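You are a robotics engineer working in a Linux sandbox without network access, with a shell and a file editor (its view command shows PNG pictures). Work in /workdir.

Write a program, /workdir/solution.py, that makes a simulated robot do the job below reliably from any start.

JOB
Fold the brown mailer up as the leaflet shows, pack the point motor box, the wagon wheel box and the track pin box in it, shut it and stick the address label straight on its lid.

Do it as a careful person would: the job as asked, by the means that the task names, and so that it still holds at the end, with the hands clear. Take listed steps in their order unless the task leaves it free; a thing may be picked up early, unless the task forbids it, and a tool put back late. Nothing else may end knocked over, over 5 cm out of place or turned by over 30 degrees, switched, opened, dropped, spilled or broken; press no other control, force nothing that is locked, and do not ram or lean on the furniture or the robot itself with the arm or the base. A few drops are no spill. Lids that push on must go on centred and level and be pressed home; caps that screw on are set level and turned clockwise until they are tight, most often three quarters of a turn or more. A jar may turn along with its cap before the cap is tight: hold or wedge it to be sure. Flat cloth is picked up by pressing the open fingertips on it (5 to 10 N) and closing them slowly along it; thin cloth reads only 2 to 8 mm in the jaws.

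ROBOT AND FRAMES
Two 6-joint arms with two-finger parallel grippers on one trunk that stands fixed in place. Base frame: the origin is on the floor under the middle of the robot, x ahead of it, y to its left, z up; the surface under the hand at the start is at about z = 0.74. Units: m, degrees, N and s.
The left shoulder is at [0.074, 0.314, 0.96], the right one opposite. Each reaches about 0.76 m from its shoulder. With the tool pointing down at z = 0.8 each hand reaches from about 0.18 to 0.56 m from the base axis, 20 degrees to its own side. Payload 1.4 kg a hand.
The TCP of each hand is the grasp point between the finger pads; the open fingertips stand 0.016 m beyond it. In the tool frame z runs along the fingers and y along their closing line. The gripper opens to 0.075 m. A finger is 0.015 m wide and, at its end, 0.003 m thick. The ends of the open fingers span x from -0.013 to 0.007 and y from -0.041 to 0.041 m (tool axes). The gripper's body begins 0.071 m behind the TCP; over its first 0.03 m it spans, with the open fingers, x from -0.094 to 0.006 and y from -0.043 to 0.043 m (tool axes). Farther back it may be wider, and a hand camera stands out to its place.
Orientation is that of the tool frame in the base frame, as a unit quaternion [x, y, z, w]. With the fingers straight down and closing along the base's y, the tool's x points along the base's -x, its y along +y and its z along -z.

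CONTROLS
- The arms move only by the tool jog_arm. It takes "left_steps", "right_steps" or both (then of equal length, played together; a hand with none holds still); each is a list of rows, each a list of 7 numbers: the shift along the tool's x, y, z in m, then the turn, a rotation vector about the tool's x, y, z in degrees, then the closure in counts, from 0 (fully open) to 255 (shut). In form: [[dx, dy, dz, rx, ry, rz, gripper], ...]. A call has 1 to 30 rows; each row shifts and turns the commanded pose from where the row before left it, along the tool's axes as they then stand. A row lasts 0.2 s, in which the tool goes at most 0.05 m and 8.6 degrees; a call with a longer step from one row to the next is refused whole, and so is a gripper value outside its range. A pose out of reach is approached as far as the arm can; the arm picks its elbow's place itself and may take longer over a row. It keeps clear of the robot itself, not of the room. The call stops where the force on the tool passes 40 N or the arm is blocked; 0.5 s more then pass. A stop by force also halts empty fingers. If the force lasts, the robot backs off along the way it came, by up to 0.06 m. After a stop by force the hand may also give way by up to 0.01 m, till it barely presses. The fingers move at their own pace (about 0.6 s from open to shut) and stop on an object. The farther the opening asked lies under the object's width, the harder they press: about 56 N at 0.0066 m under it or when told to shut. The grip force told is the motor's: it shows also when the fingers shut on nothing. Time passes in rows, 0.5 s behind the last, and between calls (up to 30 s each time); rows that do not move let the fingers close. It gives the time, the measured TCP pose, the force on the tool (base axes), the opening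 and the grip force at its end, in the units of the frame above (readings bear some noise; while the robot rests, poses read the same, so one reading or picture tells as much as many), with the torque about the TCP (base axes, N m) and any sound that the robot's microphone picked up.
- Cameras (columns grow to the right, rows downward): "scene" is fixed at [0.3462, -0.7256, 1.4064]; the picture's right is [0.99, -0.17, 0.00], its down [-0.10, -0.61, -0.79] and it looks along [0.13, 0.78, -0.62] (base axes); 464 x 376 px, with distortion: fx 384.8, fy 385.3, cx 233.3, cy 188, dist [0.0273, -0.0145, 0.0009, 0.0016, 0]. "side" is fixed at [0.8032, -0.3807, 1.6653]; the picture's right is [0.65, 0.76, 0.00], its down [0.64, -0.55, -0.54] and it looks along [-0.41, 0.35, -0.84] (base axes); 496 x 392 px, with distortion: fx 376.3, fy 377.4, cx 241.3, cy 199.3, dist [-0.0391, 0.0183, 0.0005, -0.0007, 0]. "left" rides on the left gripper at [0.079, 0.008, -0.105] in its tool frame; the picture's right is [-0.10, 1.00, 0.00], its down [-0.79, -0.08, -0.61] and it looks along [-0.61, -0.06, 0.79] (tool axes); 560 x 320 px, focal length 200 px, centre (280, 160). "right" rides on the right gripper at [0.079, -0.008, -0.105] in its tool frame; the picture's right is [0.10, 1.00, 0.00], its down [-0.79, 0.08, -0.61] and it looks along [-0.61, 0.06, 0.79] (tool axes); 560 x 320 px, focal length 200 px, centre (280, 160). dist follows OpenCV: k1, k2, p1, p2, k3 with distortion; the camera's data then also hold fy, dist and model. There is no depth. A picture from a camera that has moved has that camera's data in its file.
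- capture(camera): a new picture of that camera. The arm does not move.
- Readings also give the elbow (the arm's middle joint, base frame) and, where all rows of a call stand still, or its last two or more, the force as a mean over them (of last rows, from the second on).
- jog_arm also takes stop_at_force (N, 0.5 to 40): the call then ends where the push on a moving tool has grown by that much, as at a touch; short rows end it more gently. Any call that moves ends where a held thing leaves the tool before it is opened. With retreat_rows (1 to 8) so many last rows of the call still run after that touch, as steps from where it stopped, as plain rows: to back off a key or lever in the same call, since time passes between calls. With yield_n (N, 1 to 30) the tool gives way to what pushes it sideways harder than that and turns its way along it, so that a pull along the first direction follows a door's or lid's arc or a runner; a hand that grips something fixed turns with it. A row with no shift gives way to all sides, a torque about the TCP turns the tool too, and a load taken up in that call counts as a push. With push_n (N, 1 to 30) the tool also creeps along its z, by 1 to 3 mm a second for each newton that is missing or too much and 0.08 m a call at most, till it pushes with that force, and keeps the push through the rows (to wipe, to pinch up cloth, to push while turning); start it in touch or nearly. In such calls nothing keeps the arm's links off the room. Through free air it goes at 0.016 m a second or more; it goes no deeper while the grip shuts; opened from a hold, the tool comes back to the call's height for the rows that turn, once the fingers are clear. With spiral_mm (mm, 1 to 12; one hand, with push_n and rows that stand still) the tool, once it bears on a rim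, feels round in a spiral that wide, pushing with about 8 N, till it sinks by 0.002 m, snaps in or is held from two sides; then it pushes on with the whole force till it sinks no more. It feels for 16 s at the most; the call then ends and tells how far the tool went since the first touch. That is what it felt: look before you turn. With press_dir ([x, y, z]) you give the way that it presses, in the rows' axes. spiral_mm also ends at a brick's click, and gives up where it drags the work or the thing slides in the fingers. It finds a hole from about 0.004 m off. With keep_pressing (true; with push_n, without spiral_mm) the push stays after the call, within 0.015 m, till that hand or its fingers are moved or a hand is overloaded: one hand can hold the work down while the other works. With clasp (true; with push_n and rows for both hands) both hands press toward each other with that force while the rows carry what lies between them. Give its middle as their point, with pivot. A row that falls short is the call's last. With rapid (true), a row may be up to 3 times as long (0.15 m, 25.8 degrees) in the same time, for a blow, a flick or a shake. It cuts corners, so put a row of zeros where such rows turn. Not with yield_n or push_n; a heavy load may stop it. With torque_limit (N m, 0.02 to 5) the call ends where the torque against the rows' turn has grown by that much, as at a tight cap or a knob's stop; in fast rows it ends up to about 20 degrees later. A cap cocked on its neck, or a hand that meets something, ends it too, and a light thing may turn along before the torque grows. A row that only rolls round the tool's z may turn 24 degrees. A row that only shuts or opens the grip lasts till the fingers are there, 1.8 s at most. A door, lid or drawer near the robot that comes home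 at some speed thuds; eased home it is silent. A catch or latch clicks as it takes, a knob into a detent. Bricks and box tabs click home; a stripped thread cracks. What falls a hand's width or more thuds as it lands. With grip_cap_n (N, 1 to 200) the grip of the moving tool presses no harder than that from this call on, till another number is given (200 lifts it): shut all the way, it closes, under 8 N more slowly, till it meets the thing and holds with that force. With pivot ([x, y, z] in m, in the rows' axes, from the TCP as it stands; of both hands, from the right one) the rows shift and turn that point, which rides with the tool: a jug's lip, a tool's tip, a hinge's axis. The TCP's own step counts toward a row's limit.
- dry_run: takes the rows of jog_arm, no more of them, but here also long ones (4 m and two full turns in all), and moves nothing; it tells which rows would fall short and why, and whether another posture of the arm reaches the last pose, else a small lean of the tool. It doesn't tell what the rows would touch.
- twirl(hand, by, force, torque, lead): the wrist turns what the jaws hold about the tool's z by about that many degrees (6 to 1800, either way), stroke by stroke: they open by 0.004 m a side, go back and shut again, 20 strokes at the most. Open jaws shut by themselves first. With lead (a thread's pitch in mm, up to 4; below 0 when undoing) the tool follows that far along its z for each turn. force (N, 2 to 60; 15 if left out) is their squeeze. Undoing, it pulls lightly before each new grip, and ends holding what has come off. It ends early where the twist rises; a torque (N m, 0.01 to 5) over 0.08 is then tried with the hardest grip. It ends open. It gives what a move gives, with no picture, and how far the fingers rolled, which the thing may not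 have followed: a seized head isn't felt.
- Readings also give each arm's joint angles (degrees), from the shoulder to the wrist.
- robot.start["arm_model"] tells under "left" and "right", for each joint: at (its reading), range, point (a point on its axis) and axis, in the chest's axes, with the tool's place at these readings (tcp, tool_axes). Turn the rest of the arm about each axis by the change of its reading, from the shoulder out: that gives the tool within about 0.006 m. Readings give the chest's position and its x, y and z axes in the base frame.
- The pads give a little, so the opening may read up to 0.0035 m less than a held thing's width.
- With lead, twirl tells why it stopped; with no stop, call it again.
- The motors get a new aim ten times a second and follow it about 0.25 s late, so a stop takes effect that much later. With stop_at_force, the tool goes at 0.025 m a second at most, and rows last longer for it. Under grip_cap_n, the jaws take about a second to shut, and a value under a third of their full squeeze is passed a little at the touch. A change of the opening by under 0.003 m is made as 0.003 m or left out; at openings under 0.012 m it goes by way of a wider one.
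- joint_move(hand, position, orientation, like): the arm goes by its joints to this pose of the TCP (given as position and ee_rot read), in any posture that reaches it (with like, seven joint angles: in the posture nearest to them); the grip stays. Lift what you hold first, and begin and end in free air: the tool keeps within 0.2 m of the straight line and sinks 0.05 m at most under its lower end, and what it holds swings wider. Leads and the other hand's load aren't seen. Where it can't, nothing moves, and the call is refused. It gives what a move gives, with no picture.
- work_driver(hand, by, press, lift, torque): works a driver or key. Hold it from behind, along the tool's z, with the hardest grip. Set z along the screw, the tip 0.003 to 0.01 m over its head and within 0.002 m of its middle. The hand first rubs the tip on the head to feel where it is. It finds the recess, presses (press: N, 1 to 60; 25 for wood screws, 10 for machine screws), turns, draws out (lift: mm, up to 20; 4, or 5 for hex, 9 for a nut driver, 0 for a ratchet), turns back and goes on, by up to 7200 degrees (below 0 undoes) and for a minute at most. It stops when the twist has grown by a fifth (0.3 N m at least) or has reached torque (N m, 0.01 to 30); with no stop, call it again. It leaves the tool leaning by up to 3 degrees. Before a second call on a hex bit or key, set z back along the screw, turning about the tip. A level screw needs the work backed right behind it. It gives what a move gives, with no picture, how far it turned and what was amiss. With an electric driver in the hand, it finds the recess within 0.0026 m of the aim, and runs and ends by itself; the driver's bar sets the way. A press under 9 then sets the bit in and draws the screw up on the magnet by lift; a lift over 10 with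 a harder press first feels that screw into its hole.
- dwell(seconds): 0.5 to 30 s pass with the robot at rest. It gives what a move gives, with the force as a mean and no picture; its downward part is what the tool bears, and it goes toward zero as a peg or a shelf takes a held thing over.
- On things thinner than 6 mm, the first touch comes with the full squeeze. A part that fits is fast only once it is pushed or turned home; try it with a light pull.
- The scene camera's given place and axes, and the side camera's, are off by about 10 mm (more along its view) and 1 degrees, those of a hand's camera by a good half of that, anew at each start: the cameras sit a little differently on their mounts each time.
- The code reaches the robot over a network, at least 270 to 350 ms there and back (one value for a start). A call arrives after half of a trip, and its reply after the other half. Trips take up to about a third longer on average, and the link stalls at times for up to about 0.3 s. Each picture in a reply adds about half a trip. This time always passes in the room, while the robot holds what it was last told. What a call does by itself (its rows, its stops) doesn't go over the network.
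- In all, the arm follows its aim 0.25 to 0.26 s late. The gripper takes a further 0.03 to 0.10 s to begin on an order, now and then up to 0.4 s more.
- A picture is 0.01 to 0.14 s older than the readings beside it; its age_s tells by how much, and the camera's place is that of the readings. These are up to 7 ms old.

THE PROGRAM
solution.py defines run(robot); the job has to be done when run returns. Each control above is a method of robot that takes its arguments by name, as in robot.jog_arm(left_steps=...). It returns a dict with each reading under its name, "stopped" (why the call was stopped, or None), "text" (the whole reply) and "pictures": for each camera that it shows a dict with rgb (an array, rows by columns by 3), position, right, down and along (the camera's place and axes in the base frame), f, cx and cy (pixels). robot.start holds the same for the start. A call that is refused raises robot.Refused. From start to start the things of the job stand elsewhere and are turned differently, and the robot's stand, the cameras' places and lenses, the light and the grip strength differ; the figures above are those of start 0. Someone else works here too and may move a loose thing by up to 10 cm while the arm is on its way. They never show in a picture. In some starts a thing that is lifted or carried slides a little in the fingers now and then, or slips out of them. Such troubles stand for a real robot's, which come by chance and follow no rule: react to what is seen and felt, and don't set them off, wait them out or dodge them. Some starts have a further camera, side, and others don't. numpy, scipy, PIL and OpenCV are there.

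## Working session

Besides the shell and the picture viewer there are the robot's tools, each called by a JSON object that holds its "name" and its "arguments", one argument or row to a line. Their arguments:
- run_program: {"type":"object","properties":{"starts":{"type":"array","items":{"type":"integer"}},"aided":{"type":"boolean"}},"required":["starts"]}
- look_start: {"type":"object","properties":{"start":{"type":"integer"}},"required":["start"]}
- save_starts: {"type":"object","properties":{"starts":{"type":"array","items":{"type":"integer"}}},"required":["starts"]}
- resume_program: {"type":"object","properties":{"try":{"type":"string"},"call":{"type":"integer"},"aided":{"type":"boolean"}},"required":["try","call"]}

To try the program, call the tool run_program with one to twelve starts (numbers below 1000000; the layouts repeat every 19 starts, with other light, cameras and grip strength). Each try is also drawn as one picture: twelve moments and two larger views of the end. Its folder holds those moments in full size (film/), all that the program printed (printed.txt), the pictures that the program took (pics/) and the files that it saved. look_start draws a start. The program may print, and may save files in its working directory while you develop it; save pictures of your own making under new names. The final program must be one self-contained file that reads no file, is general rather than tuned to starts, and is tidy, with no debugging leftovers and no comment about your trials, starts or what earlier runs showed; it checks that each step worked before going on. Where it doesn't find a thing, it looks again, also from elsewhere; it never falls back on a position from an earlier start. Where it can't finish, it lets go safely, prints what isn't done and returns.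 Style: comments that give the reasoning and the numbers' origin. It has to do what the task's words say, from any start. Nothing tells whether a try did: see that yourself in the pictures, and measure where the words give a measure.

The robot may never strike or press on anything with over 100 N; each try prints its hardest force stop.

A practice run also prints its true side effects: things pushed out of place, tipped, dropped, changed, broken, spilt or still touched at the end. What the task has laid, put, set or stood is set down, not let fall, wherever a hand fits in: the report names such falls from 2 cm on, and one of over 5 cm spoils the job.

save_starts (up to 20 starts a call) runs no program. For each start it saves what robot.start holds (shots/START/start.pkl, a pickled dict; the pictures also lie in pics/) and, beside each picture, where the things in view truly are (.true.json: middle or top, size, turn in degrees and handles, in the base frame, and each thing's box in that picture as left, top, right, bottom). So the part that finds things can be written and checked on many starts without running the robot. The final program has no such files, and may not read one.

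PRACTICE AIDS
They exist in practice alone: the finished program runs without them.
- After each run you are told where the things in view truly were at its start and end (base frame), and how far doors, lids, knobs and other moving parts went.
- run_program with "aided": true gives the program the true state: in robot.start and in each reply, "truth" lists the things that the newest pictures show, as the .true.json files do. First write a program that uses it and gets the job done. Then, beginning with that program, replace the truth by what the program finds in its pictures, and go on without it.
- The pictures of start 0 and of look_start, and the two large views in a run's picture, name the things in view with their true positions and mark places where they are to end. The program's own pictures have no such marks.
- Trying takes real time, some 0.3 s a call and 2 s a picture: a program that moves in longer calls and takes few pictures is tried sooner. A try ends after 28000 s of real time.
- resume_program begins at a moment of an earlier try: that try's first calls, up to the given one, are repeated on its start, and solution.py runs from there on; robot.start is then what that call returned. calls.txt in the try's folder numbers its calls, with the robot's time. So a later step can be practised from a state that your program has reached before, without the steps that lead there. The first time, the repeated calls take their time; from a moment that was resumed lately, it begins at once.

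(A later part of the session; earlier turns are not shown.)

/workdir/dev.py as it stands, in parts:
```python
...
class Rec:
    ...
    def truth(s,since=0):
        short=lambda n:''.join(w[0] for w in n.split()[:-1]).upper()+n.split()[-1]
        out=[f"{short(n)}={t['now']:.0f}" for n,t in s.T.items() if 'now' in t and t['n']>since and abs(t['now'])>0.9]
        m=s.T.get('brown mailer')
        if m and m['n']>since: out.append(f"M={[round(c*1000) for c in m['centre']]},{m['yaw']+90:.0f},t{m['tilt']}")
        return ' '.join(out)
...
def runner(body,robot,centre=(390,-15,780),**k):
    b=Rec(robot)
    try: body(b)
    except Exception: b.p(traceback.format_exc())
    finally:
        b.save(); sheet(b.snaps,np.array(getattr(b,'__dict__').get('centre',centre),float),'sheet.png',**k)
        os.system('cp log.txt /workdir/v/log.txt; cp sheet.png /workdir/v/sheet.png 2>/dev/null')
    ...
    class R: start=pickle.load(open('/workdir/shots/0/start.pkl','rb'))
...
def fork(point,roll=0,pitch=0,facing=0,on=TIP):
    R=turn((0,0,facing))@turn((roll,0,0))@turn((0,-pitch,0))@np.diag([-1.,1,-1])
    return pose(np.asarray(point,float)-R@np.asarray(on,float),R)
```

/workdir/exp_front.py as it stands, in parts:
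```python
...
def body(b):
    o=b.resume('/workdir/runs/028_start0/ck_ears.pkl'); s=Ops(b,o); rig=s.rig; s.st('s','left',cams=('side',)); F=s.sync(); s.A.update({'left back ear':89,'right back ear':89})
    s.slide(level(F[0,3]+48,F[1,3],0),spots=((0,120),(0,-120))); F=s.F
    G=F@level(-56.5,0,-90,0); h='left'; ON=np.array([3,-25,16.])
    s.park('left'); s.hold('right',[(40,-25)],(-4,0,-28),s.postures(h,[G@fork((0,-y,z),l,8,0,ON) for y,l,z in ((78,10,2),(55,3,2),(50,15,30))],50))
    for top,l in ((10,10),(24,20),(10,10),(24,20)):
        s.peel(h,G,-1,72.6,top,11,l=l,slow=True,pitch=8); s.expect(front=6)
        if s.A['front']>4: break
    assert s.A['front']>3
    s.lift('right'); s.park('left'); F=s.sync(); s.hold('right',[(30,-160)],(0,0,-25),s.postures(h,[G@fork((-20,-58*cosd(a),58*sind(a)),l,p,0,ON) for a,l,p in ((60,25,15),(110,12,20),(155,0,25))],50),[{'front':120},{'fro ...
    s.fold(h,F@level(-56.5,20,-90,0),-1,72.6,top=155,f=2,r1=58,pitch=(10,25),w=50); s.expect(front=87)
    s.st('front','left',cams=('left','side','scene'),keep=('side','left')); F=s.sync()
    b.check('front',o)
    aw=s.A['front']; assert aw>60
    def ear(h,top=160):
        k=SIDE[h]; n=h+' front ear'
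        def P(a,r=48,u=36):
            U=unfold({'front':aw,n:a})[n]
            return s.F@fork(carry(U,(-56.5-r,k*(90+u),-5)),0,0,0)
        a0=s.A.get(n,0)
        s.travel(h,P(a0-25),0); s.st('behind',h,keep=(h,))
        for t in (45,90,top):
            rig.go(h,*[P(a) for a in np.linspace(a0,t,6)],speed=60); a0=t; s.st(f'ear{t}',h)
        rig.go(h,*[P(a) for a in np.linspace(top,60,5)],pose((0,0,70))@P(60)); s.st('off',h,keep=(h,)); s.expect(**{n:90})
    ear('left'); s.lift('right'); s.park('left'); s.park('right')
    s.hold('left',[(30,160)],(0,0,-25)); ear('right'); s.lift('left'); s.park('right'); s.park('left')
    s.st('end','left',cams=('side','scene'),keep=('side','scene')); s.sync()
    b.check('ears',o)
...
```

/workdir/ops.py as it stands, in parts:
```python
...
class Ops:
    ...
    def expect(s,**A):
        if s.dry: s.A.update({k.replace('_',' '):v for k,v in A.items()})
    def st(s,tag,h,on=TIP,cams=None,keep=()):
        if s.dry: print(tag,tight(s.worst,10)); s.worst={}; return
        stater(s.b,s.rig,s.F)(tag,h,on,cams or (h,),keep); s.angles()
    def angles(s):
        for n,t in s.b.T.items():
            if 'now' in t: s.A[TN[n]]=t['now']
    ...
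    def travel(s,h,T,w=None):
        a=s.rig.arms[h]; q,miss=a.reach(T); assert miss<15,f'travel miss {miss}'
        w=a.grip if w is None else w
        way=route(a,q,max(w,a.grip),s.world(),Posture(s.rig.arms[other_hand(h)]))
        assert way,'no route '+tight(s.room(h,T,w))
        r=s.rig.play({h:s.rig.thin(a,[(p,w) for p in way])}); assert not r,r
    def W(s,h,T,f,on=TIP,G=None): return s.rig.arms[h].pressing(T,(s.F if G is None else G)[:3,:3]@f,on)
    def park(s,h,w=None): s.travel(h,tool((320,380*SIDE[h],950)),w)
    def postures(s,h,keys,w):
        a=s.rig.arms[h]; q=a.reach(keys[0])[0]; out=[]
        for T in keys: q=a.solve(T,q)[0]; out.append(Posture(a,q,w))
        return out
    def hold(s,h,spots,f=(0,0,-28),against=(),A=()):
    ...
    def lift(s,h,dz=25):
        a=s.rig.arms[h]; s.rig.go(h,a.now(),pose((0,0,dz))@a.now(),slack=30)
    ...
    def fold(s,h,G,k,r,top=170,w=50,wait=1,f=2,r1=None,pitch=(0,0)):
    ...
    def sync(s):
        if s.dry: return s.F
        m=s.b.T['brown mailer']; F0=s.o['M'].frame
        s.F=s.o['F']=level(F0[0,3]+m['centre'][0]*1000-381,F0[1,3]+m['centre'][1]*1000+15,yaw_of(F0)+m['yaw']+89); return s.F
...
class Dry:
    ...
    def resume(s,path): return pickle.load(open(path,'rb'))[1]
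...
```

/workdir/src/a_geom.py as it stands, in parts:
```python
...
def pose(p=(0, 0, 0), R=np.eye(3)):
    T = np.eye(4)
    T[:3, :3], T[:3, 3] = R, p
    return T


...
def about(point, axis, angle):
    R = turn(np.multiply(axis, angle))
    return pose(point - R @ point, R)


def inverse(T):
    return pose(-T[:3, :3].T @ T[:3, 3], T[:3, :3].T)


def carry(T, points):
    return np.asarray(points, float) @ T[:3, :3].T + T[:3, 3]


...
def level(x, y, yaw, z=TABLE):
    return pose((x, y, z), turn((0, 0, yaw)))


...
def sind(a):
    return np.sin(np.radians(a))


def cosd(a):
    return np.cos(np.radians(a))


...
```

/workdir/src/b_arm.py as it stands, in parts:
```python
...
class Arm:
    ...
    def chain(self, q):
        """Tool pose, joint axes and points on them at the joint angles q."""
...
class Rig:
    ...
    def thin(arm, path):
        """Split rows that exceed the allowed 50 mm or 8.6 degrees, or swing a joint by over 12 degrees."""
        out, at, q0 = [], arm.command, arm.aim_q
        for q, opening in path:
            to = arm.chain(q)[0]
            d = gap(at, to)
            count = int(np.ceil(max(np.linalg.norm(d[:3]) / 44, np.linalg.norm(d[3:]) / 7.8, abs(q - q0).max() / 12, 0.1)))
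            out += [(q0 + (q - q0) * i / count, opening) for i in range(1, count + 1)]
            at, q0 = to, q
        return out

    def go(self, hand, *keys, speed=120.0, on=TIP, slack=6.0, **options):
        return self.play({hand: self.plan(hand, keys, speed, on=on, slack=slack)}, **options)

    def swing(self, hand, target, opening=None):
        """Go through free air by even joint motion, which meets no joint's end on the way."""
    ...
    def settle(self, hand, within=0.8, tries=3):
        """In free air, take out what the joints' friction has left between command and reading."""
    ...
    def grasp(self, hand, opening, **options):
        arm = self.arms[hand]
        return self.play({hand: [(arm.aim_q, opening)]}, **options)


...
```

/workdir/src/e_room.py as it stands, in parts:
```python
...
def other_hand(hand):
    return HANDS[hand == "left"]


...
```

```bash
cd /workdir && cat v/log.txt | sed 's/[LR]Bear=8[89] //g' | grep -v '^ *[~^]' | cut -c1-170 | tail -32
```

```text
[189] down [ -0.9 119.3   3.9] [-2.2  2.5  8.8] w0 M=[379, -14, 741],1,t0
[190] down [   2.3 -119.8    4.4] [-1.4 -0.3  5.1] w0 M=[379, -14, 741],1,t0
[195] up [ 48.9 117.2  25.4] [-0.4  0.6 -0.3] w0 M=[423, -15, 741],1,t0
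hold right 6.9 40 -25 -5 25 60 right back ear=8 other=10 fingers right back ear=15
[203] hold [ 32.  -28.6   0.7] [ 3.6 -1.2 21. ] w0 M=[423, -15, 741],1,t0
CHECK held 203
   NOTE 211 left hand out of reach, approa row 1 (row 1: the arm would meet the other arm; short by 0.038 m and 6.0 degrees)
   NOTE 221 left hand out of reach, approa row 1 (row 1: the arm would meet the other arm; short by 0.038 m and 6.0 degrees)
   NOTE 229 left hand out of reach, approa row 2 (row 2: the arm would meet the other arm; short by 0.016 m and 3.0 degrees)
4 11 15 | p-4: 0.2>8/0.8 F-6,-1 | p0: 0.1>-0 f0=-1 | p4: -0.0>-0 f0=-8 | p8: -0.0>-0 f0=-5
   NOTE 243 left hand out of reach, approa row 2 (row 2: the arm would meet the other arm; short by 0.01 m and 0.0 degrees)
   NOTE 245 left hand out of reach, approa row 1 (row 1: the arm would meet the other arm; short by 0.023 m and 1.0 degrees)
   NOTE 253 left hand out of reach, approa row 2 (row 2: the arm would meet the other arm; short by 0.007 m and 0.0 degrees)
   NOTE 255 left hand out of reach, approa row 1 (row 1: the arm would meet the other arm; short by 0.023 m and 5.0 degrees)
   NOTE 263 left hand out of reach, approa row 2 (row 2: the arm would meet the other arm; short by 0.004 m and 1.0 degrees)
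4 11 100 | p-4: -0.0>8/1.2 F-6,-2 | p0: 0.6>-0 f0=2 | p4: -0.0>0 f0=-7 | p8: 0.0>0 f0=-5
   NOTE 279 left hand out of reach, approa row 1 (row 1: the arm would meet the other arm; short by 0.027 m and 5.0 degrees)
   NOTE 289 left hand out of reach, approa row 1 (row 1: the arm would meet the other arm; short by 0.027 m and 5.0 degrees)
4 18 15 | p-4: 0.1>10/1.7 F-9,-1 | p0: -0.0>-0 f0=0 | p4: -0.0>15/2.6 F-11,-2 | p8: 0.0>15/3.1 F-10,-2
   NOTE 307 left hand out of reach, approa row 2 (row 2: the arm would meet the other arm; short by 0.004 m and 3.0 degrees)
   NOTE 313 left hand out of reach, approa row 2 (row 2: the arm would meet the other arm; short by 0.007 m and 0.0 degrees)
   NOTE 315 left hand out of reach, approa row 1 (row 1: the arm would meet the other arm; short by 0.025 m and 1.0 degrees)
   STOP 321 stopped in row 8 (right hand): the force on the tool passed its limit at 40 N (the readings are from after the
4 18 100 | p-4: 0.7>10/1.0 F-12,-2 | p0: 9.7>2 f0=-6 | p4: 1.6>15/9.0 F-7,-3 | p8: 1.2>15/8.9 F-4,-2
12 11 15 | p-4: 1.3>4/19.6 F-1,-1 | p0: 3.8>3/19.9 F-0,-1 | p4: 3.3>4/21.7 F-0,0 | p8: 3.5>3/22.5 F1,-0
12 11 100 | p-4: 3.3>3/21.4 F-0,-0 | p0: 3.3>3 f0=-0 | p4: 2.7>3/22.2 F-1,-0 | p8: 3.3>3 f0=-2
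12 18 15 | p-4: 3.0>16/10.2 F-5,-2 | p0: 2.0>16/10.3 F-3,-3 | p4: 2.5>17/10.9 F-4,-3 | p8: 3.0>19/11.9 F-4,-2
12 18 100 | p-4: 3.6>19/9.2 F-3,-2 | p0: 4.7>20/9.6 F-3,-3 | p4: 5.2>20/9.5 F-3,-2 | p8: 5.6>21/9.6 F-3,-3
22 11 15 | p-4: 6.0>6/22.1 F0,0 | p0: 6.0>6/22.5 F-0,-1 | p4: 6.1>6/23.1 F0,-0 | p8: 6.1>6/23.1 F0,-0
22 11 100 | p-4: 6.1>6/21.0 F-0,-2 | p0: 6.1>6/21.4 F-0,-1 | p4: 6.1>6/23.5 F-0,-1 | p8: 6.1>6/23.6 F-1,-1
22 18 15 | p-4: 6.1>21/11.2 F-2,-4 | p0: 6.3>21/12.2 F-2,-3 | p4: 6.6>22/12.0 F-2,-2 | p8: 6.9>22/12.4 F-2,-3
22 18 100 | p-4: 7.0>22/9.9 F-2,-4 | p0: 7.4>22/10.5 F-1,-3 | p4: 7.3>23/12.0 F-2,-3 | p8: 7.6>23/11.1 F-2,-2
```

```bash
cd /workdir && cat >> ops.py <<'EOF'
def nip(s,h,G,k,r,top=22,w=75,N=22,squeeze=4,pitch=0,name=None,verbose=False,back=True):
    rig=s.rig; a=rig.arms[h]; OUT=np.array([3,k*w/2,16.]); IN=np.array([3,-k*(w/2+1.5),16.]); l0=np.degrees(3/w)
    def pr(t):
        if verbose and not s.dry:
            s.b.capture(camera=h); T=inverse(G)@a.now(); ww=a.opening
            s.b.p('   ',t,'out',carry(T,(3,k*ww/2,16))[1:]*(k,1),'in',carry(T,(3,-k*ww/2,16))[1:]*(k,1),G[:3,:3].T@a.force*(1,k,1),'w',ww,'g',rig.reply.get(h+'_grasp_force'),s.b.truth(s.b.n-1))
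    P=lambda u,z,l: G@fork((0,k*u,z),-k*l,pitch,0,OUT)
    s.travel(h,P(r+6,12,6),w); rig.settle(h)
    rig.go(h,P(r+6,1.2,6),speed=20,on=OUT); pr('down')
    rig.go(h,P(r-6,1.2,6),speed=25,on=OUT); pr('in')
    p=carry(inverse(G)@a.now(),OUT); u=k*p[1]
    T0=P(u,1.2,l0); mid=.8*IN+.2*OUT
    rig.go(h,s.W(h,T0,(0,0,-8),OUT*.5+IN*.5),s.W(h,T0,(0,0,-N),mid),speed=25); pr('press')
    rig.grasp(h,w-squeeze); pr('squeeze')
    c=carry(T0,IN); R=lambda t,n=N:s.W(h,about(c,G[:3,0],k*t)@T0,(0,0,-n),IN)
    for t in (5,12,top): rig.go(h,R(t),speed=25,on=IN,slack=25); pr(t)
    if back: rig.go(h,R(top*.35),speed=25,on=IN,slack=25); pr('back')
    rig.grasp(h,75); T=a.now(); rig.go(h,T,pose(G[:3,1]*k*6)@T,pose(G[:3,1]*k*8+(0,0,25))@T,speed=40,slack=25); s.st('off',h)
Ops.nip=nip
EOF
cat > solution.py <<'EOF'
import sys; sys.path.insert(0,'/workdir')
from ops import *
def body(b):
    o=b.resume('/workdir/runs/041_start0/ck_held.pkl'); s=Ops(b,o); rig=s.rig; s.lift('right'); s.park('right'); s.st('s','left',cams=('side',)); F=s.sync()
    s.nip('left',F@level(-56.5,25,-90,0),-1,72.6,verbose=True); s.st('s','left',cams=('side',)); F=s.sync()
    s.nip('left',F@level(0,173.1,0,0),1,71,verbose=True); s.park('left'); s.st('s','left',cams=('side',)); F=s.sync()
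    s.nip('right',F@level(-90,-90,0,0),-1,52.1,w=60,verbose=True)
def run(robot): runner(body,robot,centre=(430,-15,780),size=250)
if __name__=='__main__': body(Dry())
EOF
python3 solution.py | tail
```

```text
s right back ear=-1
off 
s 
off 
s 
off 
```

{"name": "resume_program", "arguments": {
  "try": "041_start0",
  "call": 203,
  "aided": true
}}

```text
start 0: the program ran to its end; ended at 322 s after 2 calls; force stops 0; side effects: none; picture: runs/042_start0/film.png
truly, at the start (base frame, m): brown mailer middle [0.381, -0.015, 0.741], turned -89.0 degrees; point motor box middle [0.573, 0.393, 0.754], turned -5.0 degrees; brown mailer inside top [0.385, -0.015, 0.743], turned -89.0 degrees; wagon wheel box middle [0.565, 0.311, 0.754], turned -5.0 degrees; track pin box middle [0.557, 0.229, 0.754], turned -5.0 degrees; address label middle [0.507, -0.368, 0.815], turned -97.0 degrees; brown mailer right front ear middle [0.291, -0.131, 0.741], turned to -0.0 degrees (shut 90.0, open 0.0); brown mailer front wall middle [0.288, -0.016, 0.741], turned to 0.0 degrees (shut 90.0, open 0.0); brown mailer right outer wall middle [0.382, -0.145, 0.741], turned to -0.0 degrees (shut 90.0, open 0.0); brown mailer right wall top middle [0.383, -0.185, 0.741], turned to 0.0 degrees (shut 90.0, open 0.0); brown mailer right inner wall middle [0.383, -0.224, 0.741], turned to 0.0 degrees (shut 90.0, open 0.0); brown mailer right back ear middle [0.474, -0.13, 0.741], turned to 0.0 degrees (shut 90.0, open 0.0); brown mailer back wall middle [0.474, -0.014, 0.741], turned to -0.0 degrees (shut 90.0, open 0.0); brown mailer left front ear middle [0.288, 0.099, 0.741], turned to -0.0 degrees (shut 90.0, open 0.0); brown mailer left outer wall middle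 [0.38, 0.115, 0.741], turned to -0.0 degrees (shut 90.0, open 0.0); brown mailer left back ear middle [0.472, 0.101, 0.741], turned to 0.0 degrees (shut 90.0, open 0.0)
truly, at the end (base frame, m): brown mailer middle [0.422, -0.015, 0.742], turned -89.0 degrees; point motor box middle [0.573, 0.393, 0.754], turned -5.0 degrees; brown mailer inside top [0.426, -0.015, 0.743], turned -89.0 degrees; wagon wheel box middle [0.565, 0.311, 0.754], turned -5.0 degrees; track pin box middle [0.557, 0.229, 0.754], turned -5.0 degrees; address label middle [0.507, -0.368, 0.815], turned -97.0 degrees; brown mailer front wall middle [0.33, -0.017, 0.742], turned to 0.2 degrees (shut 90.0, open 0.0); brown mailer back wall middle [0.516, -0.013, 0.741], turned to -0.0 degrees (shut 90.0, open 0.0); brown mailer right back ear middle [0.516, -0.104, 0.767], turned to 88.6 degrees (shut 90.0, open 0.0); brown mailer right front ear middle [0.333, -0.132, 0.742], turned to 0.0 degrees (shut 90.0, open 0.0); brown mailer right outer wall middle [0.425, -0.145, 0.741], turned to -0.0 degrees (shut 90.0, open 0.0); brown mailer left back ear middle [0.512, 0.077, 0.767], turned to 88.2 degrees (shut 90.0, open 0.0); brown mailer left front ear middle [0.329, 0.099, 0.742], turned to 0.0 degrees (shut 90.0, open 0.0); brown mailer right wall top middle [0.426, -0.185, 0.742], turned to 0.3 degrees (shut 90.0, open 0.0); brown mailer lid middle [0.607, -0.011, 0.742], turned to 0.0 degrees (shut 90.0, open 0.0); brown mailer left outer wall middle [0.42, 0.115, 0.741], turned to -0.0 degrees (shut 90.0, open 0.0)
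truly, parts that move: brown mailer right front ear turns from 90 (shut) to 0 (open) degrees: -0 at the start, -0 to -0 on the way, 0 at the end; brown mailer front wall turns from 90 (shut) to 0 (open) degrees: 0 at the start, 0 to 0.2 on the way, 0.2 at the end; brown mailer right outer wall turns from 90 (shut) to 0 (open) degrees: -0 at the start, -0 to -0 on the way, -0 at the end; brown mailer right wall top turns from 90 (shut) to 0 (open) degrees: 0 at the start, 0 to 0.3 on the way, 0.3 at the end; brown mailer right inner wall turns from 90 (shut) to 0 (open) degrees: 0 at the start, 0 to 0 on the way, 0 at the end; brown mailer right back ear turns from 90 (shut) to 0 (open) degrees: 0 at the start, 0 to 88.9 on the way, 88.6 at the end; brown mailer back wall turns from 90 (shut) to 0 (open) degrees: -0 at the start, -0 to -0 on the way, -0 at the end; brown mailer left front ear turns from 90 (shut) to 0 (open) degrees: -0 at the start, -0 to -0 on the way, 0 at the end
```

```bash
cd /workdir && cat v/log.txt | sed 's/[LR]Bear=8[89] //g' | grep -v '^ *[~^]' | cut -c1-170 | tail -42
```

```text
Traceback (most recent call last):
  File "/workdir/dev.py", line 55, in runner
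    try: body(b)
  File "solution.py", line 4, in body
    o=b.resume('/workdir/runs/041_start0/ck_held.pkl'); s=Ops(b,o); rig=s.rig; s.lift('right'); s.park('right'); s.st('s','left',cams=('side',)); F=s.sync()
  File "/workdir/ops.py", line 39, in park
    def park(s,h,w=None): s.travel(h,tool((320,380*SIDE[h],950)),w)
  File "/workdir/ops.py", line 37, in travel
    r=s.rig.play({h:s.rig.thin(a,[(p,w) for p in way])}); assert not r,r
  File "/workdir/src/b_arm.py", line 218, in play
    reply = self.note(self.robot.jog_arm(**rows, **options))
  File "/workdir/dev.py", line 13, in f
    r=getattr(s.r,n)(**k); s.log.append((n,k,r)); s.n+=1
Refused: row 2 steps farther than a row can; nothing moved
```

```bash
cd /workdir && python3 - <<'EOF'
p='/workdir/src/b_arm.py'; s=open(p).read()
a=s.index("        out, at, q0 = [], arm.command, arm.aim_q\n"); z=s.index("    def go(")
s=s[:a]+'''        out, at, q0 = [], arm.command, arm.aim_q
        for q, opening in path:
            for count in range(max(int(np.ceil(abs(q - q0).max() / 12)), 1), 200):
                steps = [q0 + (q - q0) * i / count for i in range(1, count + 1)]
                poses = [at] + [arm.chain(step)[0] for step in steps]
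                gaps = np.array([gap(a, b) for a, b in zip(poses, poses[1:])]).reshape(-1, 2, 3)
                if (np.linalg.norm(gaps, axis=2) < (48, 8.3)).all():
                    break
            out += [(step, opening) for step in steps]
            at, q0 = poses[-1], q
        return out

'''+s[z:]
open(p,'w').write(s)
EOF
python3 solution.py | tail -1; cat > show.sh <<'EOF'
#!/bin/bash
sed 's/[LR]Bear=8[89] //g' /workdir/v/log.txt | grep -v '^ *[~^]' | cut -c1-190 | tail -${1:-45}
EOF
chmod +x show.sh
```

```text
off 
```

{"name": "resume_program", "arguments": {
  "try": "041_start0",
  "call": 203,
  "aided": true
}}

```text
start 0: the program ran to its end; ended at 401 s after 74 calls; force stops 0; side effects: none; picture: runs/043_start0/film.png
truly, at the start (base frame, m): brown mailer middle [0.381, -0.015, 0.741], turned -89.0 degrees; point motor box middle [0.573, 0.393, 0.754], turned -5.0 degrees; brown mailer inside top [0.385, -0.015, 0.743], turned -89.0 degrees; wagon wheel box middle [0.565, 0.311, 0.754], turned -5.0 degrees; track pin box middle [0.557, 0.229, 0.754], turned -5.0 degrees; address label middle [0.507, -0.368, 0.815], turned -97.0 degrees; brown mailer right front ear middle [0.291, -0.131, 0.741], turned to -0.0 degrees (shut 90.0, open 0.0); brown mailer front wall middle [0.288, -0.016, 0.741], turned to 0.0 degrees (shut 90.0, open 0.0); brown mailer right outer wall middle [0.382, -0.145, 0.741], turned to -0.0 degrees (shut 90.0, open 0.0); brown mailer right wall top middle [0.383, -0.185, 0.741], turned to 0.0 degrees (shut 90.0, open 0.0); brown mailer right inner wall middle [0.383, -0.224, 0.741], turned to 0.0 degrees (shut 90.0, open 0.0); brown mailer right back ear middle [0.474, -0.13, 0.741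], turned to 0.0 degrees (shut 90.0, open 0.0); brown mailer back wall middle [0.474, -0.014, 0.741], turned to -0.0 degrees (shut 90.0, open 0.0); brown mailer left front ear middle [0.288, 0.099, 0.741], turned to -0.0 degrees (shut 90.0, open 0.0); brown mailer left outer wall middle [0.38, 0.115, 0.741], turned to -0.0 degrees (shut 90.0, open 0.0); brown mailer left back ear middle [0.472, 0.101, 0.741], turned to 0.0 degrees (shut 90.0, open 0.0)
truly, at the end (base frame, m): brown mailer middle [0.432, -0.014, 0.742], turned -90.0 degrees; point motor box middle [0.573, 0.393, 0.754], turned -5.0 degrees; brown mailer inside top [0.436, -0.014, 0.743], turned -90.0 degrees; wagon wheel box middle [0.565, 0.311, 0.754], turned -5.0 degrees; track pin box middle [0.557, 0.229, 0.754], turned -5.0 degrees; address label middle [0.507, -0.368, 0.815], turned -97.0 degrees; brown mailer right front ear middle [0.341, -0.129, 0.748], turned to 9.2 degrees (shut 90.0, open 0.0); brown mailer right outer wall middle [0.432, -0.144, 0.742], turned to 0.4 degrees (shut 90.0, open 0.0); brown mailer right wall top middle [0.432, -0.184, 0.742], turned to 0.3 degrees (shut 90.0, open 0.0); brown mailer right inner wall middle [0.432, -0.223, 0.743], turned to 0.0 degrees (shut 90.0, open 0.0); brown mailer front wall middle [0.339, -0.014, 0.744], turned to 4.4 degrees (shut 90.0, open 0.0); brown mailer right back ear middle [0.523, -0.104, 0.767], turned to 88.6 degrees (shut 90.0, open 0.0); brown mailer back wall middle [0.525, -0.014, 0.742], turned to -0.1 degrees (shut 90.0, open 0.0); brown mailer left front ear middle [0.34, 0.101, 0.744], turned to 0.1 degrees (shut 90.0, open 0.0); brown mailer left outer wall middle [0.432, 0.116, 0.742], turned to 0.0 degrees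 (shut 90.0, open 0.0); brown mailer right lid wing middle [0.616, -0.123, 0.742], turned to 0.1 degrees (shut 90.0, open 0.0)
truly, parts that move: brown mailer right front ear turns from 90 (shut) to 0 (open) degrees: -0 at the start, -0.2 to 24.6 on the way, 9.2 at the end; brown mailer front wall turns from 90 (shut) to 0 (open) degrees: 0 at the start, 0 to 21.8 on the way, 4.4 at the end; brown mailer right outer wall turns from 90 (shut) to 0 (open) degrees: -0 at the start, -0 to 0.5 on the way, 0.4 at the end; brown mailer right wall top turns from 90 (shut) to 0 (open) degrees: 0 at the start, 0 to 0.3 on the way, 0.3 at the end; brown mailer right inner wall turns from 90 (shut) to 0 (open) degrees: 0 at the start, 0 to 0 on the way, 0 at the end; brown mailer right back ear turns from 90 (shut) to 0 (open) degrees: 0 at the start, 0 to 88.6 on the way, 88.6 at the end; brown mailer back wall turns from 90 (shut) to 0 (open) degrees: -0 at the start, -1.1 to -0 on the way, -0.1 at the end; brown mailer left front ear turns from 90 (shut) to 0 (open) degrees: -0 at the start, -0 to 0.1 on the way, 0.1 at the end
```

```bash
/workdir/show.sh
```

```text
[206] s [-112.4  -14.3   15.4] [-0.4  1.  -0.5] w50 M=[422, -15, 742],1,t0
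    down out [76.9  4.3] in [ 2.6 12.4] [-0.8  0.6  1.8] w 74.7 g 0.0 M=[422, -15, 742],1,t0
    in out [65.8  3.4] in [-8.5 11.4] [-1.6  0.5 -0.4] w 74.7 g 1.0 M=[429, -14, 742],1,t0
    press out [68.1 -0.2] in [-6.5  2.3] [-0.1  0.8 13.2] w 74.7 g 0.0 M=[429, -14, 741],1,t0
    squeeze out [66.6 -0.3] in [-5.  2.] [ 0.1  0.9 13.9] w 71.7 g 6.0 M=[430, -15, 742],1,t0
    5 out [66.1  5.6] in [-5.3  2.4] [ 0.5  1.6 12.6] w 71.5 g 5.3 Fwall=5 M=[430, -15, 742],1,t0
    12 out [64.5 14.5] in [-6.   2.8] [ 0.3  2.  12.7] w 71.5 g 4.5 Fwall=12 M=[430, -15, 741],1,t0
    22 out [59.7 27.6] in [-7.2  3.8] [ 0.9  0.4 15.3] w 71.0 g 2.9 Fwall=22 M=[430, -15, 741],1,t0
    back out [65.7 10.4] in [-5.4  2.9] [ 0.8 -1.3 16.4] w 71.5 g 3.9 Fwall=8 M=[430, -14, 742],1,t0
[229] off [-94.   24.   31.6] [ 0.9 -0.5  0.2] w75 Fwall=7 M=[430, -14, 742],1,t0
[230] s [-94.   24.   31.6] [ 0.9 -0.5  0.2] w75 Fwall=7 M=[430, -14, 742],1,t0
    down out [77.1  3. ] in [ 2.5 10.9] [-0.4 -0.9  0.4] w 75.0 g 0.1 Fwall=7 M=[430, -14, 742],1,t0
    in out [65.9  2.2] in [-8.7 10.1] [-1.4  0.2 -0.2] w 75.0 g 0.1 Fwall=7 M=[430, -19, 742],1,t0
    press out [69.2  0.1] in [-5.5  2.4] [ 0.9 -0.6 16.2] w 74.7 g 0.1 Fwall=7 M=[430, -19, 742],1,t0
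    squeeze out [67.8  0.1] in [-3.8  2.4] [-0.2  0.1 15.7] w 71.7 g 5.5 Fwall=7 M=[430, -19, 742],1,t0
    5 out [66.6  6. ] in [-5.   2.7] [ 0.4  0.9 14.2] w 71.7 g 5.3 Fwall=7 LIwall=4 M=[430, -19, 742],1,t0
    12 out [65.  14.1] in [-5.5  2.7] [ 0.3  2.3 13.7] w 71.5 g 4.4 Fwall=7 LWtop=2 LIwall=10 M=[430, -19, 742],1,t0
    22 out [60.9 27. ] in [-6.6  3.6] [-0.9  0.5 14.4] w 71.5 g 2.5 Fwall=7 LWtop=7 LIwall=15 M=[430, -19, 742],1,t0
    back out [66.1  9.8] in [-5.   2.6] [ 1.3 -0.2 14.9] w 71.5 g 4.1 Fwall=7 LIwall=7 M=[430, -19, 742],1,t0
[252] off [ -0.2 211.8  32. ] [ 0.  -1.  -1.2] w75 Fwall=7 M=[430, -20, 742],1,t0
[254] s [-104.8  398.   208. ] [ 2.2 -0.3  0.5] w75 M=[430, -20, 742],1,t0
    down out [57.   2.6] in [-2.3  9. ] [-0.3  0.4  0.2] w 59.7 g 0.0 Fwall=7 M=[430, -20, 742],1,t0
    in out [45.   1.8] in [-14.3   8.1] [-1.7  1.1  0.5] w 59.7 g 0.6 Fwall=7 M=[432, -14, 742],0,t0
    press out [46.  -0.6] in [-13.5   1.6] [ 2.9 -1.2 16.5] w 59.5 g 0.1 Fwall=2 M=[432, -14, 743],0,t2
    squeeze out [45.1 -0.4] in [-11.8   1.8] [ 1.4  0.3 14.8] w 57.0 g 9.1 Fwall=2 Bwall=-1 M=[432, -14, 743],0,t2
    5 out [45.   4.3] in [-11.9   1.8] [ 0.7  1.3 15.7] w 57.0 g 7.7 Fwall=2 RFear=6 Bwall=-1 M=[432, -14, 743],0,t2
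    12 out [43.5 11.6] in [-12.2   2.4] [ 0.   0.6 13.7] w 56.5 g 5.9 Fwall=2 RFear=13 Bwall=-1 M=[432, -14, 743],0,t2
    22 out [40.2 21.1] in [-12.7   2.6] [-0.3  1.5 13. ] w 56.0 g 2.2 Fwall=2 RFear=25 Bwall=-1 M=[432, -14, 743],0,t2
    back out [44.7  8. ] in [-11.8   2.2] [ 2.   0.5 16.3] w 56.8 g 6.8 Fwall=2 RFear=9 Bwall=-1 M=[432, -14, 743],0,t2
[277] off [ -87.9 -119.2   31. ] [ 0.2 -0.5 -1. ] w75 Fwall=4 RFear=9 M=[432, -14, 742],0,t0
```

```bash
cd /workdir && sed -i 's/rig.go(h,P(r-6,1.2,6),speed=25,on=OUT)/rig.go(h,P(r-1,1.2,6),speed=25,on=OUT)/; s/P=lambda u,z,l: G@fork((0,k\*u,z),-k\*l,pitch,0,OUT)/P=lambda u,z,l: G@fork((0,k*u,z),-k*l,pitch,0,OUT)/; s/T0=P(u,1.2,l0); mid/T0=P(u-2,1.2,l0); mid/' ops.py && python3 - <<'EOF'
s=open('/workdir/exp_front.py').read()
a=s.index("    o=b.resume("); z=s.index("    s.fold(h,")
s=s[:a]+"""    o=b.resume('/workdir/runs/041_start0/ck_held.pkl'); s=Ops(b,o); rig=s.rig; s.lift('right'); s.park('right'); s.st('s','left',cams=('side',)); F=s.sync(); h='left'
    s.nip(h,F@level(-56.5,25,-90,0),-1,72.6,top=26); s.expect(front=8); F=s.sync(); assert s.A['front']>4
    G=F@level(-56.5,20,-90,0); ON=np.array([3,-25,16.]); s.park(h)
    s.hold('right',[(30,-160)],(0,0,-25),s.postures(h,[G@fork((0,-58*cosd(a),58*sind(a)),l,p,0,ON) for a,l,p in ((60,25,15),(110,12,20),(155,0,25))],50),[{'front':120},{'front':150}])
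"""+s[z:]
open('/workdir/solution.py','w').write(s)
EOF
python3 solution.py | grep -v '^[a-z0-9 ]* $'
```

```text
s right back ear=-1
hold right 23.57604213506484 30 -160 -5 40 0 
hold left 29.5 30 160 -5 10 0 
```

{"name": "resume_program", "arguments": {
  "try": "041_start0",
  "call": 203,
  "aided": true
}}

```text
start 0: the program ran to its end; ended at 346 s after 18 calls; force stops 0; side effects: none; picture: runs/044_start0/film.png
truly, at the start (base frame, m): brown mailer middle [0.381, -0.015, 0.741], turned -89.0 degrees; point motor box middle [0.573, 0.393, 0.754], turned -5.0 degrees; brown mailer inside top [0.385, -0.015, 0.743], turned -89.0 degrees; wagon wheel box middle [0.565, 0.311, 0.754], turned -5.0 degrees; track pin box middle [0.557, 0.229, 0.754], turned -5.0 degrees; address label middle [0.507, -0.368, 0.815], turned -97.0 degrees; brown mailer right front ear middle [0.291, -0.131, 0.741], turned to -0.0 degrees (shut 90.0, open 0.0); brown mailer front wall middle [0.288, -0.016, 0.741], turned to 0.0 degrees (shut 90.0, open 0.0); brown mailer right outer wall middle [0.382, -0.145, 0.741], turned to -0.0 degrees (shut 90.0, open 0.0); brown mailer right wall top middle [0.383, -0.185, 0.741], turned to 0.0 degrees (shut 90.0, open 0.0); brown mailer right inner wall middle [0.383, -0.224, 0.741], turned to 0.0 degrees (shut 90.0, open 0.0); brown mailer right back ear middle [0.474, -0.13, 0.741], turned to 0.0 degrees (shut 90.0, open 0.0); brown mailer back wall middle [0.474, -0.014, 0.741], turned to -0.0 degrees (shut 90.0, open 0.0); brown mailer left front ear middle [0.288, 0.099, 0.741], turned to -0.0 degrees (shut 90.0, open 0.0); brown mailer left outer wall middle [0.38, 0.115, 0.741], turned to -0.0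 degrees (shut 90.0, open 0.0); brown mailer left back ear middle [0.472, 0.101, 0.741], turned to 0.0 degrees (shut 90.0, open 0.0)
truly, at the end (base frame, m): brown mailer middle [0.425, -0.014, 0.742], turned -89.0 degrees; point motor box middle [0.573, 0.393, 0.754], turned -5.0 degrees; brown mailer inside top [0.429, -0.014, 0.743], turned -89.0 degrees; wagon wheel box middle [0.565, 0.311, 0.754], turned -5.0 degrees; track pin box middle [0.557, 0.229, 0.754], turned -5.0 degrees; address label middle [0.507, -0.368, 0.815], turned -97.0 degrees; brown mailer front wall middle [0.332, -0.016, 0.742], turned to 0.2 degrees (shut 90.0, open 0.0); brown mailer left front ear middle [0.332, 0.099, 0.742], turned to 0.1 degrees (shut 90.0, open 0.0); brown mailer right front ear middle [0.335, -0.131, 0.742], turned to 0.0 degrees (shut 90.0, open 0.0); brown mailer left outer wall middle [0.423, 0.116, 0.742], turned to 0.0 degrees (shut 90.0, open 0.0); brown mailer left wall top middle [0.423, 0.156, 0.742], turned to 0.4 degrees (shut 90.0, open 0.0); brown mailer right outer wall middle [0.427, -0.144, 0.742], turned to 0.2 degrees (shut 90.0, open 0.0); brown mailer back wall middle [0.518, -0.013, 0.742], turned to -0.1 degrees (shut 90.0, open 0.0); brown mailer left back ear middle [0.515, 0.078, 0.767], turned to 88.2 degrees (shut 90.0, open 0.0); brown mailer left inner wall middle [0.422, 0.195, 0.742], turned to -0.0 degrees (shut 90.0, open 0.0); brown mailer right wall top middle [0.428, -0.184, 0.742], turned to 0.3 degrees (shut 90.0, open 0.0)
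truly, parts that move: brown mailer right front ear turns from 90 (shut) to 0 (open) degrees: -0 at the start, -0 to -0 on the way, 0 at the end; brown mailer front wall turns from 90 (shut) to 0 (open) degrees: 0 at the start, -0.3 to 0.2 on the way, 0.2 at the end; brown mailer right outer wall turns from 90 (shut) to 0 (open) degrees: -0 at the start, -0 to 0.4 on the way, 0.2 at the end; brown mailer right wall top turns from 90 (shut) to 0 (open) degrees: 0 at the start, 0 to 0.3 on the way, 0.3 at the end; brown mailer right inner wall turns from 90 (shut) to 0 (open) degrees: 0 at the start, 0 to 0 on the way, 0 at the end; brown mailer right back ear turns from 90 (shut) to 0 (open) degrees: 0 at the start, 0 to 88.6 on the way, 88.6 at the end; brown mailer back wall turns from 90 (shut) to 0 (open) degrees: -0 at the start, -0.1 to -0 on the way, -0.1 at the end; brown mailer left front ear turns from 90 (shut) to 0 (open) degrees: -0 at the start, -0 to 0.1 on the way, 0.1 at the end
```

```bash
/workdir/show.sh
```

```text
[206] s [-112.5  -14.4   15.4] [-0.5  1.2 -0.5] w50 M=[422, -15, 742],1,t0
[221] off [-99.   24.7  35.3] [ 1.2 -0.9 -0.2] w75 M=[425, -14, 742],1,t0
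Traceback (most recent call last):
  File "/workdir/dev.py", line 55, in runner
    try: body(b)
  File "solution.py", line 5, in body
    s.nip(h,F@level(-56.5,25,-90,0),-1,72.6,top=26); s.expect(front=8); F=s.sync(); assert s.A['front']>4
AssertionError
```

```bash
cd /workdir && python3 - <<'EOF'
s=open('/workdir/ops.py').read()
a=s.index("def nip(")
s=s[:a]+'''def nip(s,h,G,k,r,top=26,w=75,N=22,squeeze=7,pitch=0,verbose=False,back=.4,zlow=0,over=1,name=None):
    rig=s.rig; a=rig.arms[h]; OUT=np.array([3,k*w/2,16.]); IN=np.array([3,-k*(w/2+1.5),16.]); l0=np.degrees(3/w); out=[]
    def pr(t):
        if verbose and not s.dry:
            s.b.capture(camera=h); T=inverse(G)@a.now(); ww=a.opening
            s.b.p('   ',t,'out',carry(T,(3,k*ww/2,16))[1:]*(k,1),'in',carry(T,(3,-k*ww/2,16))[1:]*(k,1),G[:3,:3].T@a.force*(1,k,1),'w',ww,'g',rig.reply.get(h+'_grasp_force'),s.b.truth(s.b.n-1))
    P=lambda u,z,l: G@fork((0,k*u,z),-k*l,pitch,0,OUT)
    s.travel(h,P(r+6,12,6),w); rig.settle(h)
    rig.go(h,P(r+6,zlow,6),P(r-over,zlow,6),speed=20,on=OUT); pr('in')
    T0=P(r-over,1.2,l0); mid=.8*IN+.2*OUT
    rig.go(h,s.W(h,T0,(0,0,-8),OUT*.5+IN*.5),s.W(h,T0,(0,0,-N),mid),speed=25); pr('press')
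    rig.grasp(h,w-squeeze); pr('squeeze')
    if not s.dry: out=[f'w{a.opening:.1f}',f"g{rig.reply.get(h+'_grasp_force'):.0f}"]
    c=carry(T0,IN); R=lambda t,n=N:s.W(h,about(c,G[:3,0],k*t)@T0,(0,0,-n),IN)
    rig.go(h,*[R(t) for t in np.linspace(0,top,4)[1:]],speed=25,on=IN,slack=25); pr(top)
    if name and not s.dry: s.b.capture(camera=h); s.angles(); out+=[f'w{a.opening:.1f}',f"g{rig.reply.get(h+'_grasp_force'):.0f}",'>',round(sum(s.A.get(n,0) for n in name))]
    rig.go(h,R(top*back),speed=25,on=IN,slack=25); pr('back')
    rig.grasp(h,min(75,w+4)); T=a.now(); rig.go(h,T,pose(G[:3,1]*k*4+(0,0,6))@T,pose(G[:3,1]*k*6+(0,0,25))@T,speed=40,slack=25)
    if not name: s.st('off',h)
    return out
Ops.nip=nip
'''
open('/workdir/ops.py','w').write(s)
EOF
cat > solution.py <<'EOF'
import sys; sys.path.insert(0,'/workdir')
from ops import *
def body(b):
    o=b.resume('/workdir/runs/041_start0/ck_held.pkl'); s=Ops(b,o); rig=s.rig; s.lift('right'); s.park('right'); s.st('s','left',cams=('side',)); F=s.sync()
    for h,g,k,r,w,name in (('left',level(-56.5,25,-90,0),-1,72.6,75,['front']),('left',level(-90,90,0,0),1,52.1,59,['left front ear']),('right',level(-56.5,-25,90,0),1,72.6,75,['front']),('right',level(0,-173.1,0,0),-1,71,75,['right inner','right top'])):
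      s.park(other_hand(h))
      for sq,zl in ((4,0),(7,0),(7,-1.5),(10,0)):
        row=[]
        for e in (-2,0,2):
            F0=s.sync(); out=s.nip(h,F0@g@pose((0,k*e,0)),k,r,top=9,w=w,squeeze=sq+(w<70)*2,zlow=zl,name=name,back=0); b.capture(camera=h)
            row.append(' '.join(map(str,out))+f' d{np.linalg.norm(gap(F0,s.sync())[:2]):.0f}')
        b.p(name[0],sq,zl,' | '.join(row))
def run(robot): runner(body,robot,centre=(430,-15,780),size=250)
if __name__=='__main__': body(Dry())
EOF
python3 solution.py | tail -2
```

```text
right inner 7 -1.5  d0 |  d0 |  d0
right inner 10 0  d0 |  d0 |  d0
```

{"name": "resume_program", "arguments": {
  "try": "041_start0",
  "call": 203,
  "aided": true
}}

```text
start 0: the program ran to its end; ended at 1041 s after 567 calls; force stops 1, the hardest at 40 N; side effects: none; picture: runs/045_start0/film.png
truly, at the start (base frame, m): brown mailer middle [0.381, -0.015, 0.741], turned -89.0 degrees; point motor box middle [0.573, 0.393, 0.754], turned -5.0 degrees; brown mailer inside top [0.385, -0.015, 0.743], turned -89.0 degrees; wagon wheel box middle [0.565, 0.311, 0.754], turned -5.0 degrees; track pin box middle [0.557, 0.229, 0.754], turned -5.0 degrees; address label middle [0.507, -0.368, 0.815], turned -97.0 degrees; brown mailer right front ear middle [0.291, -0.131, 0.741], turned to -0.0 degrees (shut 90.0, open 0.0); brown mailer front wall middle [0.288, -0.016, 0.741], turned to 0.0 degrees (shut 90.0, open 0.0); brown mailer right outer wall middle [0.382, -0.145, 0.741], turned to -0.0 degrees (shut 90.0, open 0.0); brown mailer right wall top middle [0.383, -0.185, 0.741], turned to 0.0 degrees (shut 90.0, open 0.0); brown mailer right inner wall middle [0.383, -0.224, 0.741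], turned to 0.0 degrees (shut 90.0, open 0.0); brown mailer right back ear middle [0.474, -0.13, 0.741], turned to 0.0 degrees (shut 90.0, open 0.0); brown mailer back wall middle [0.474, -0.014, 0.741], turned to -0.0 degrees (shut 90.0, open 0.0); brown mailer left front ear middle [0.288, 0.099, 0.741], turned to -0.0 degrees (shut 90.0, open 0.0); brown mailer left outer wall middle [0.38, 0.115, 0.741], turned to -0.0 degrees (shut 90.0, open 0.0); brown mailer left back ear middle [0.472, 0.101, 0.741], turned to 0.0 degrees (shut 90.0, open 0.0)
truly, at the end (base frame, m): brown mailer middle [0.458, -0.019, 0.742], turned -87.0 degrees; point motor box middle [0.573, 0.393, 0.754], turned -5.0 degrees; brown mailer inside top [0.462, -0.019, 0.743], turned -87.0 degrees; wagon wheel box middle [0.566, 0.311, 0.754], turned -5.0 degrees; track pin box middle [0.559, 0.229, 0.754], turned -5.0 degrees; address label middle [0.507, -0.368, 0.815], turned -97.0 degrees; brown mailer right inner wall middle [0.468, -0.228, 0.742], turned to 0.7 degrees (shut 90.0, open 0.0); brown mailer right wall top middle [0.466, -0.189, 0.742], turned to -0.7 degrees (shut 90.0, open 0.0); brown mailer right outer wall middle [0.464, -0.149, 0.742], turned to 0.1 degrees (shut 90.0, open 0.0); brown mailer right front ear middle [0.372, -0.138, 0.742], turned to 0.4 degrees (shut 90.0, open 0.0); brown mailer right back ear middle [0.554, -0.106, 0.767], turned to 87.8 degrees (shut 90.0, open 0.0); label feeder middle [0.55, -0.373, 0.777], turned -97.0 degrees; brown mailer right lid wing middle [0.647, -0.12, 0.742], turned to 0.2 degrees (shut 90.0, open 0.0); brown mailer front wall middle [0.366, -0.023, 0.742], turned to 0.5 degrees (shut 90.0, open 0.0); brown mailer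 back wall middle [0.552, -0.015, 0.742], turned to -0.0 degrees (shut 90.0, open 0.0); brown mailer lid middle [0.643, -0.011, 0.742], turned to 0.0 degrees (shut 90.0, open 0.0)
truly, parts that move: brown mailer right front ear turns from 90 (shut) to 0 (open) degrees: -0 at the start, -0 to 0.7 on the way, 0.4 at the end; brown mailer front wall turns from 90 (shut) to 0 (open) degrees: 0 at the start, -0.3 to 9.5 on the way, 0.5 at the end; brown mailer right outer wall turns from 90 (shut) to 0 (open) degrees: -0 at the start, -0.7 to 0.4 on the way, 0.1 at the end; brown mailer right wall top turns from 90 (shut) to 0 (open) degrees: 0 at the start, -0.9 to 0.4 on the way, -0.7 at the end; brown mailer right inner wall turns from 90 (shut) to 0 (open) degrees: 0 at the start, -0.3 to 9.7 on the way, 0.7 at the end; brown mailer right back ear turns from 90 (shut) to 0 (open) degrees: 0 at the start, 0 to 88.6 on the way, 87.8 at the end; brown mailer back wall turns from 90 (shut) to 0 (open) degrees: -0 at the start, -0.4 to -0 on the way, -0 at the end; brown mailer left front ear turns from 90 (shut) to 0 (open) degrees: -0 at the start, -0 to 10.7 on the way, 0.2 at the end
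```

```bash
/workdir/show.sh
```

```text
[206] s [-112.4  -14.3   15.4] [-0.4  0.9 -0.5] w50 M=[423, -15, 741],1,t0
front 4 0 w71.5 g5 w71.2 g3 > 9 d4 | w72.0 g6 w72.0 g5 > 9 d1 | w71.0 g1 w70.5 g0 > 0 d0
front 7 0 w69.5 g10 w69.5 g9 > 9 d3 | w69.0 g6 w69.0 g5 > 9 d3 | w69.0 g7 w69.0 g7 > 8 d1
front 7 -1.5 w69.8 g11 w69.8 g11 > 9 d2 | w69.8 g12 w69.8 g12 > 9 d1 | w69.5 g10 w69.5 g11 > 9 d0
front 10 0 w68.0 g17 w68.0 g16 > 9 d2 | w66.3 g9 w66.3 g8 > 9 d5 | w67.0 g10 w67.0 g10 > 9 d3
left front ear 4 0 w54.8 g11 w54.5 g9 > 10 d2 | w53.0 g2 w52.7 g0 > 10 d1 | w53.0 g2 w52.7 g1 > 10 d0
left front ear 7 0 w51.5 g9 w51.0 g7 > 11 d1 | w52.2 g13 w52.0 g11 > 10 d1 | w51.5 g8 w51.2 g6 > 10 d1
left front ear 7 -1.5 w52.7 g14 w52.0 g11 > 11 d3 | w52.0 g12 w51.7 g10 > 10 d1 | w50.0 g1 w50.0 g0 > 8 d1
left front ear 10 0 w48.3 g7 w48.3 g7 > 10 d6 | w49.0 g11 w49.0 g16 > 10 d2 | w48.0 g7 w48.0 g7 > 9 d1
   NOTE 520 right hand out of reach, appro row 1 (row 1: the arm can't take that pose from this posture; short by 0.0 m and 4.0 degrees)
front 4 0 w71.7 g6 w71.5 g5 > 8 d4 | w71.5 g6 w71.5 g4 > 9 d3 | w70.7 g2 w70.3 g0 > 0 d1
   STOP 541 stopped in row 1 (right hand): the force on the tool passed its limit at 40 N (the readings are from after the
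front 7 0 w69.8 g11 w69.8 g10 > 9 d1 | w67.8 g1 w67.5 g0 > 0 d2 | w69.8 g11 w69.8 g11 > 9 d1
front 7 -1.5 w70.0 g13 w70.0 g13 > 9 d1 | w69.0 g6 w69.0 g6 > 9 d0 | w69.0 g7 w69.0 g6 > 8 d0
   NOTE 624 right hand out of reach, appro row 1 (row 1: the arm can't take that pose from this posture; short by 0.0 m and 4.0 degrees)
front 10 0 w66.5 g9 w66.5 g9 > 10 d4 | w67.0 g12 w67.0 g12 > 10 d1 | w66.3 g8 w66.0 g7 > 9 d2
right inner 4 0 w71.2 g2 w70.5 g0 > 0 d3 | w71.0 g0 w71.0 g0 > 0 d0 | w70.5 g0 w70.5 g0 > 0 d1
right inner 7 0 w69.5 g10 w69.3 g10 > 10 d2 | w67.5 g0 w67.3 g0 > 0 d1 | w67.8 g0 w67.5 g0 > 0 d1
right inner 7 -1.5 w69.0 g9 w68.8 g8 > 10 d2 | w69.3 g8 w69.0 g6 > 9 d1 | w68.3 g2 w67.8 g0 > 9 d1
right inner 10 0 w66.5 g10 w66.5 g10 > 9 d4 | w66.5 g9 w66.5 g10 > 10 d3 | w66.5 g8 w66.3 g8 > 9 d2
```

```bash
cd /workdir && python3 - <<'EOF'
import pickle,numpy as np
L=pickle.load(open('runs/045_start0/log.pkl','rb'))
for i in range(541-203-3,541-203+2):
    n,k,r=L[i]
    if n=='jog_arm': print(i+203,len(k['right_steps']),np.round(np.array(k['right_steps']).sum(0)[:6]*[1000,1000,1000,1,1,1],1),k['right_steps'][-1][-1],r['right_position'],r['right_ft_force'],r['right_joint angles'])
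s=open('ops.py').read()
s=s.replace("    rig.grasp(h,w-squeeze); pr('squeeze')\n","""    for sq in (6,9,12,15):
        rig.grasp(h,w-sq)
        if s.dry or rig.reply[h+'_grasp_force']>4.5: break
    pr('squeeze')
""").replace("zlow=0,over=1","zlow=-1,over=1").replace("N=22,squeeze=7,","N=20,")
open('ops.py','w').write(s)
EOF
cp runs/044_start0/solution.py solution.py
```

```text
538 1 [ 0.9  1.6  0.7 -0.1 -0.1  0. ] 0 [0.353, -0.0443, 0.7752] [0.8, 1.2, 1.0] [48.1, 39.3, 0.0, 101.1, 33.1, 95.3, -46.2]
539 5 [ 0.3 -5.1 13.  -0.   0.  -0. ] 0 [0.3559, -0.0454, 0.7639] [-0.2, 1.6, 6.5] [47.5, 41.3, 0.0, 100.5, 32.1, 95.0, -46.3]
540 5 [-0.4 14.7 13.  -7.6 -1.2  0.1] 0 [0.3554, -0.0454, 0.7592] [-2.6, 2.2, 18.6] [46.4, 43.8, 0.0, 96.7, 36.4, 92.1, -47.1]
541 1 [0. 0. 0. 0. 0. 0.] 24 [0.3573, -0.046, 0.7616] [-0.4, 1.1, 1.7] [46.3, 43.8, 0.0, 96.3, 36.8, 92.6, -47.1]
542 6 [ -3.9   4.4   6.9 -11.3  -2.1  -0.9] 24 [0.3598, -0.0467, 0.7627] [-1.2, 0.9, 20.0] [43.6, 48.9, 0.0, 86.2, 48.4, 86.3, -50.4]
```

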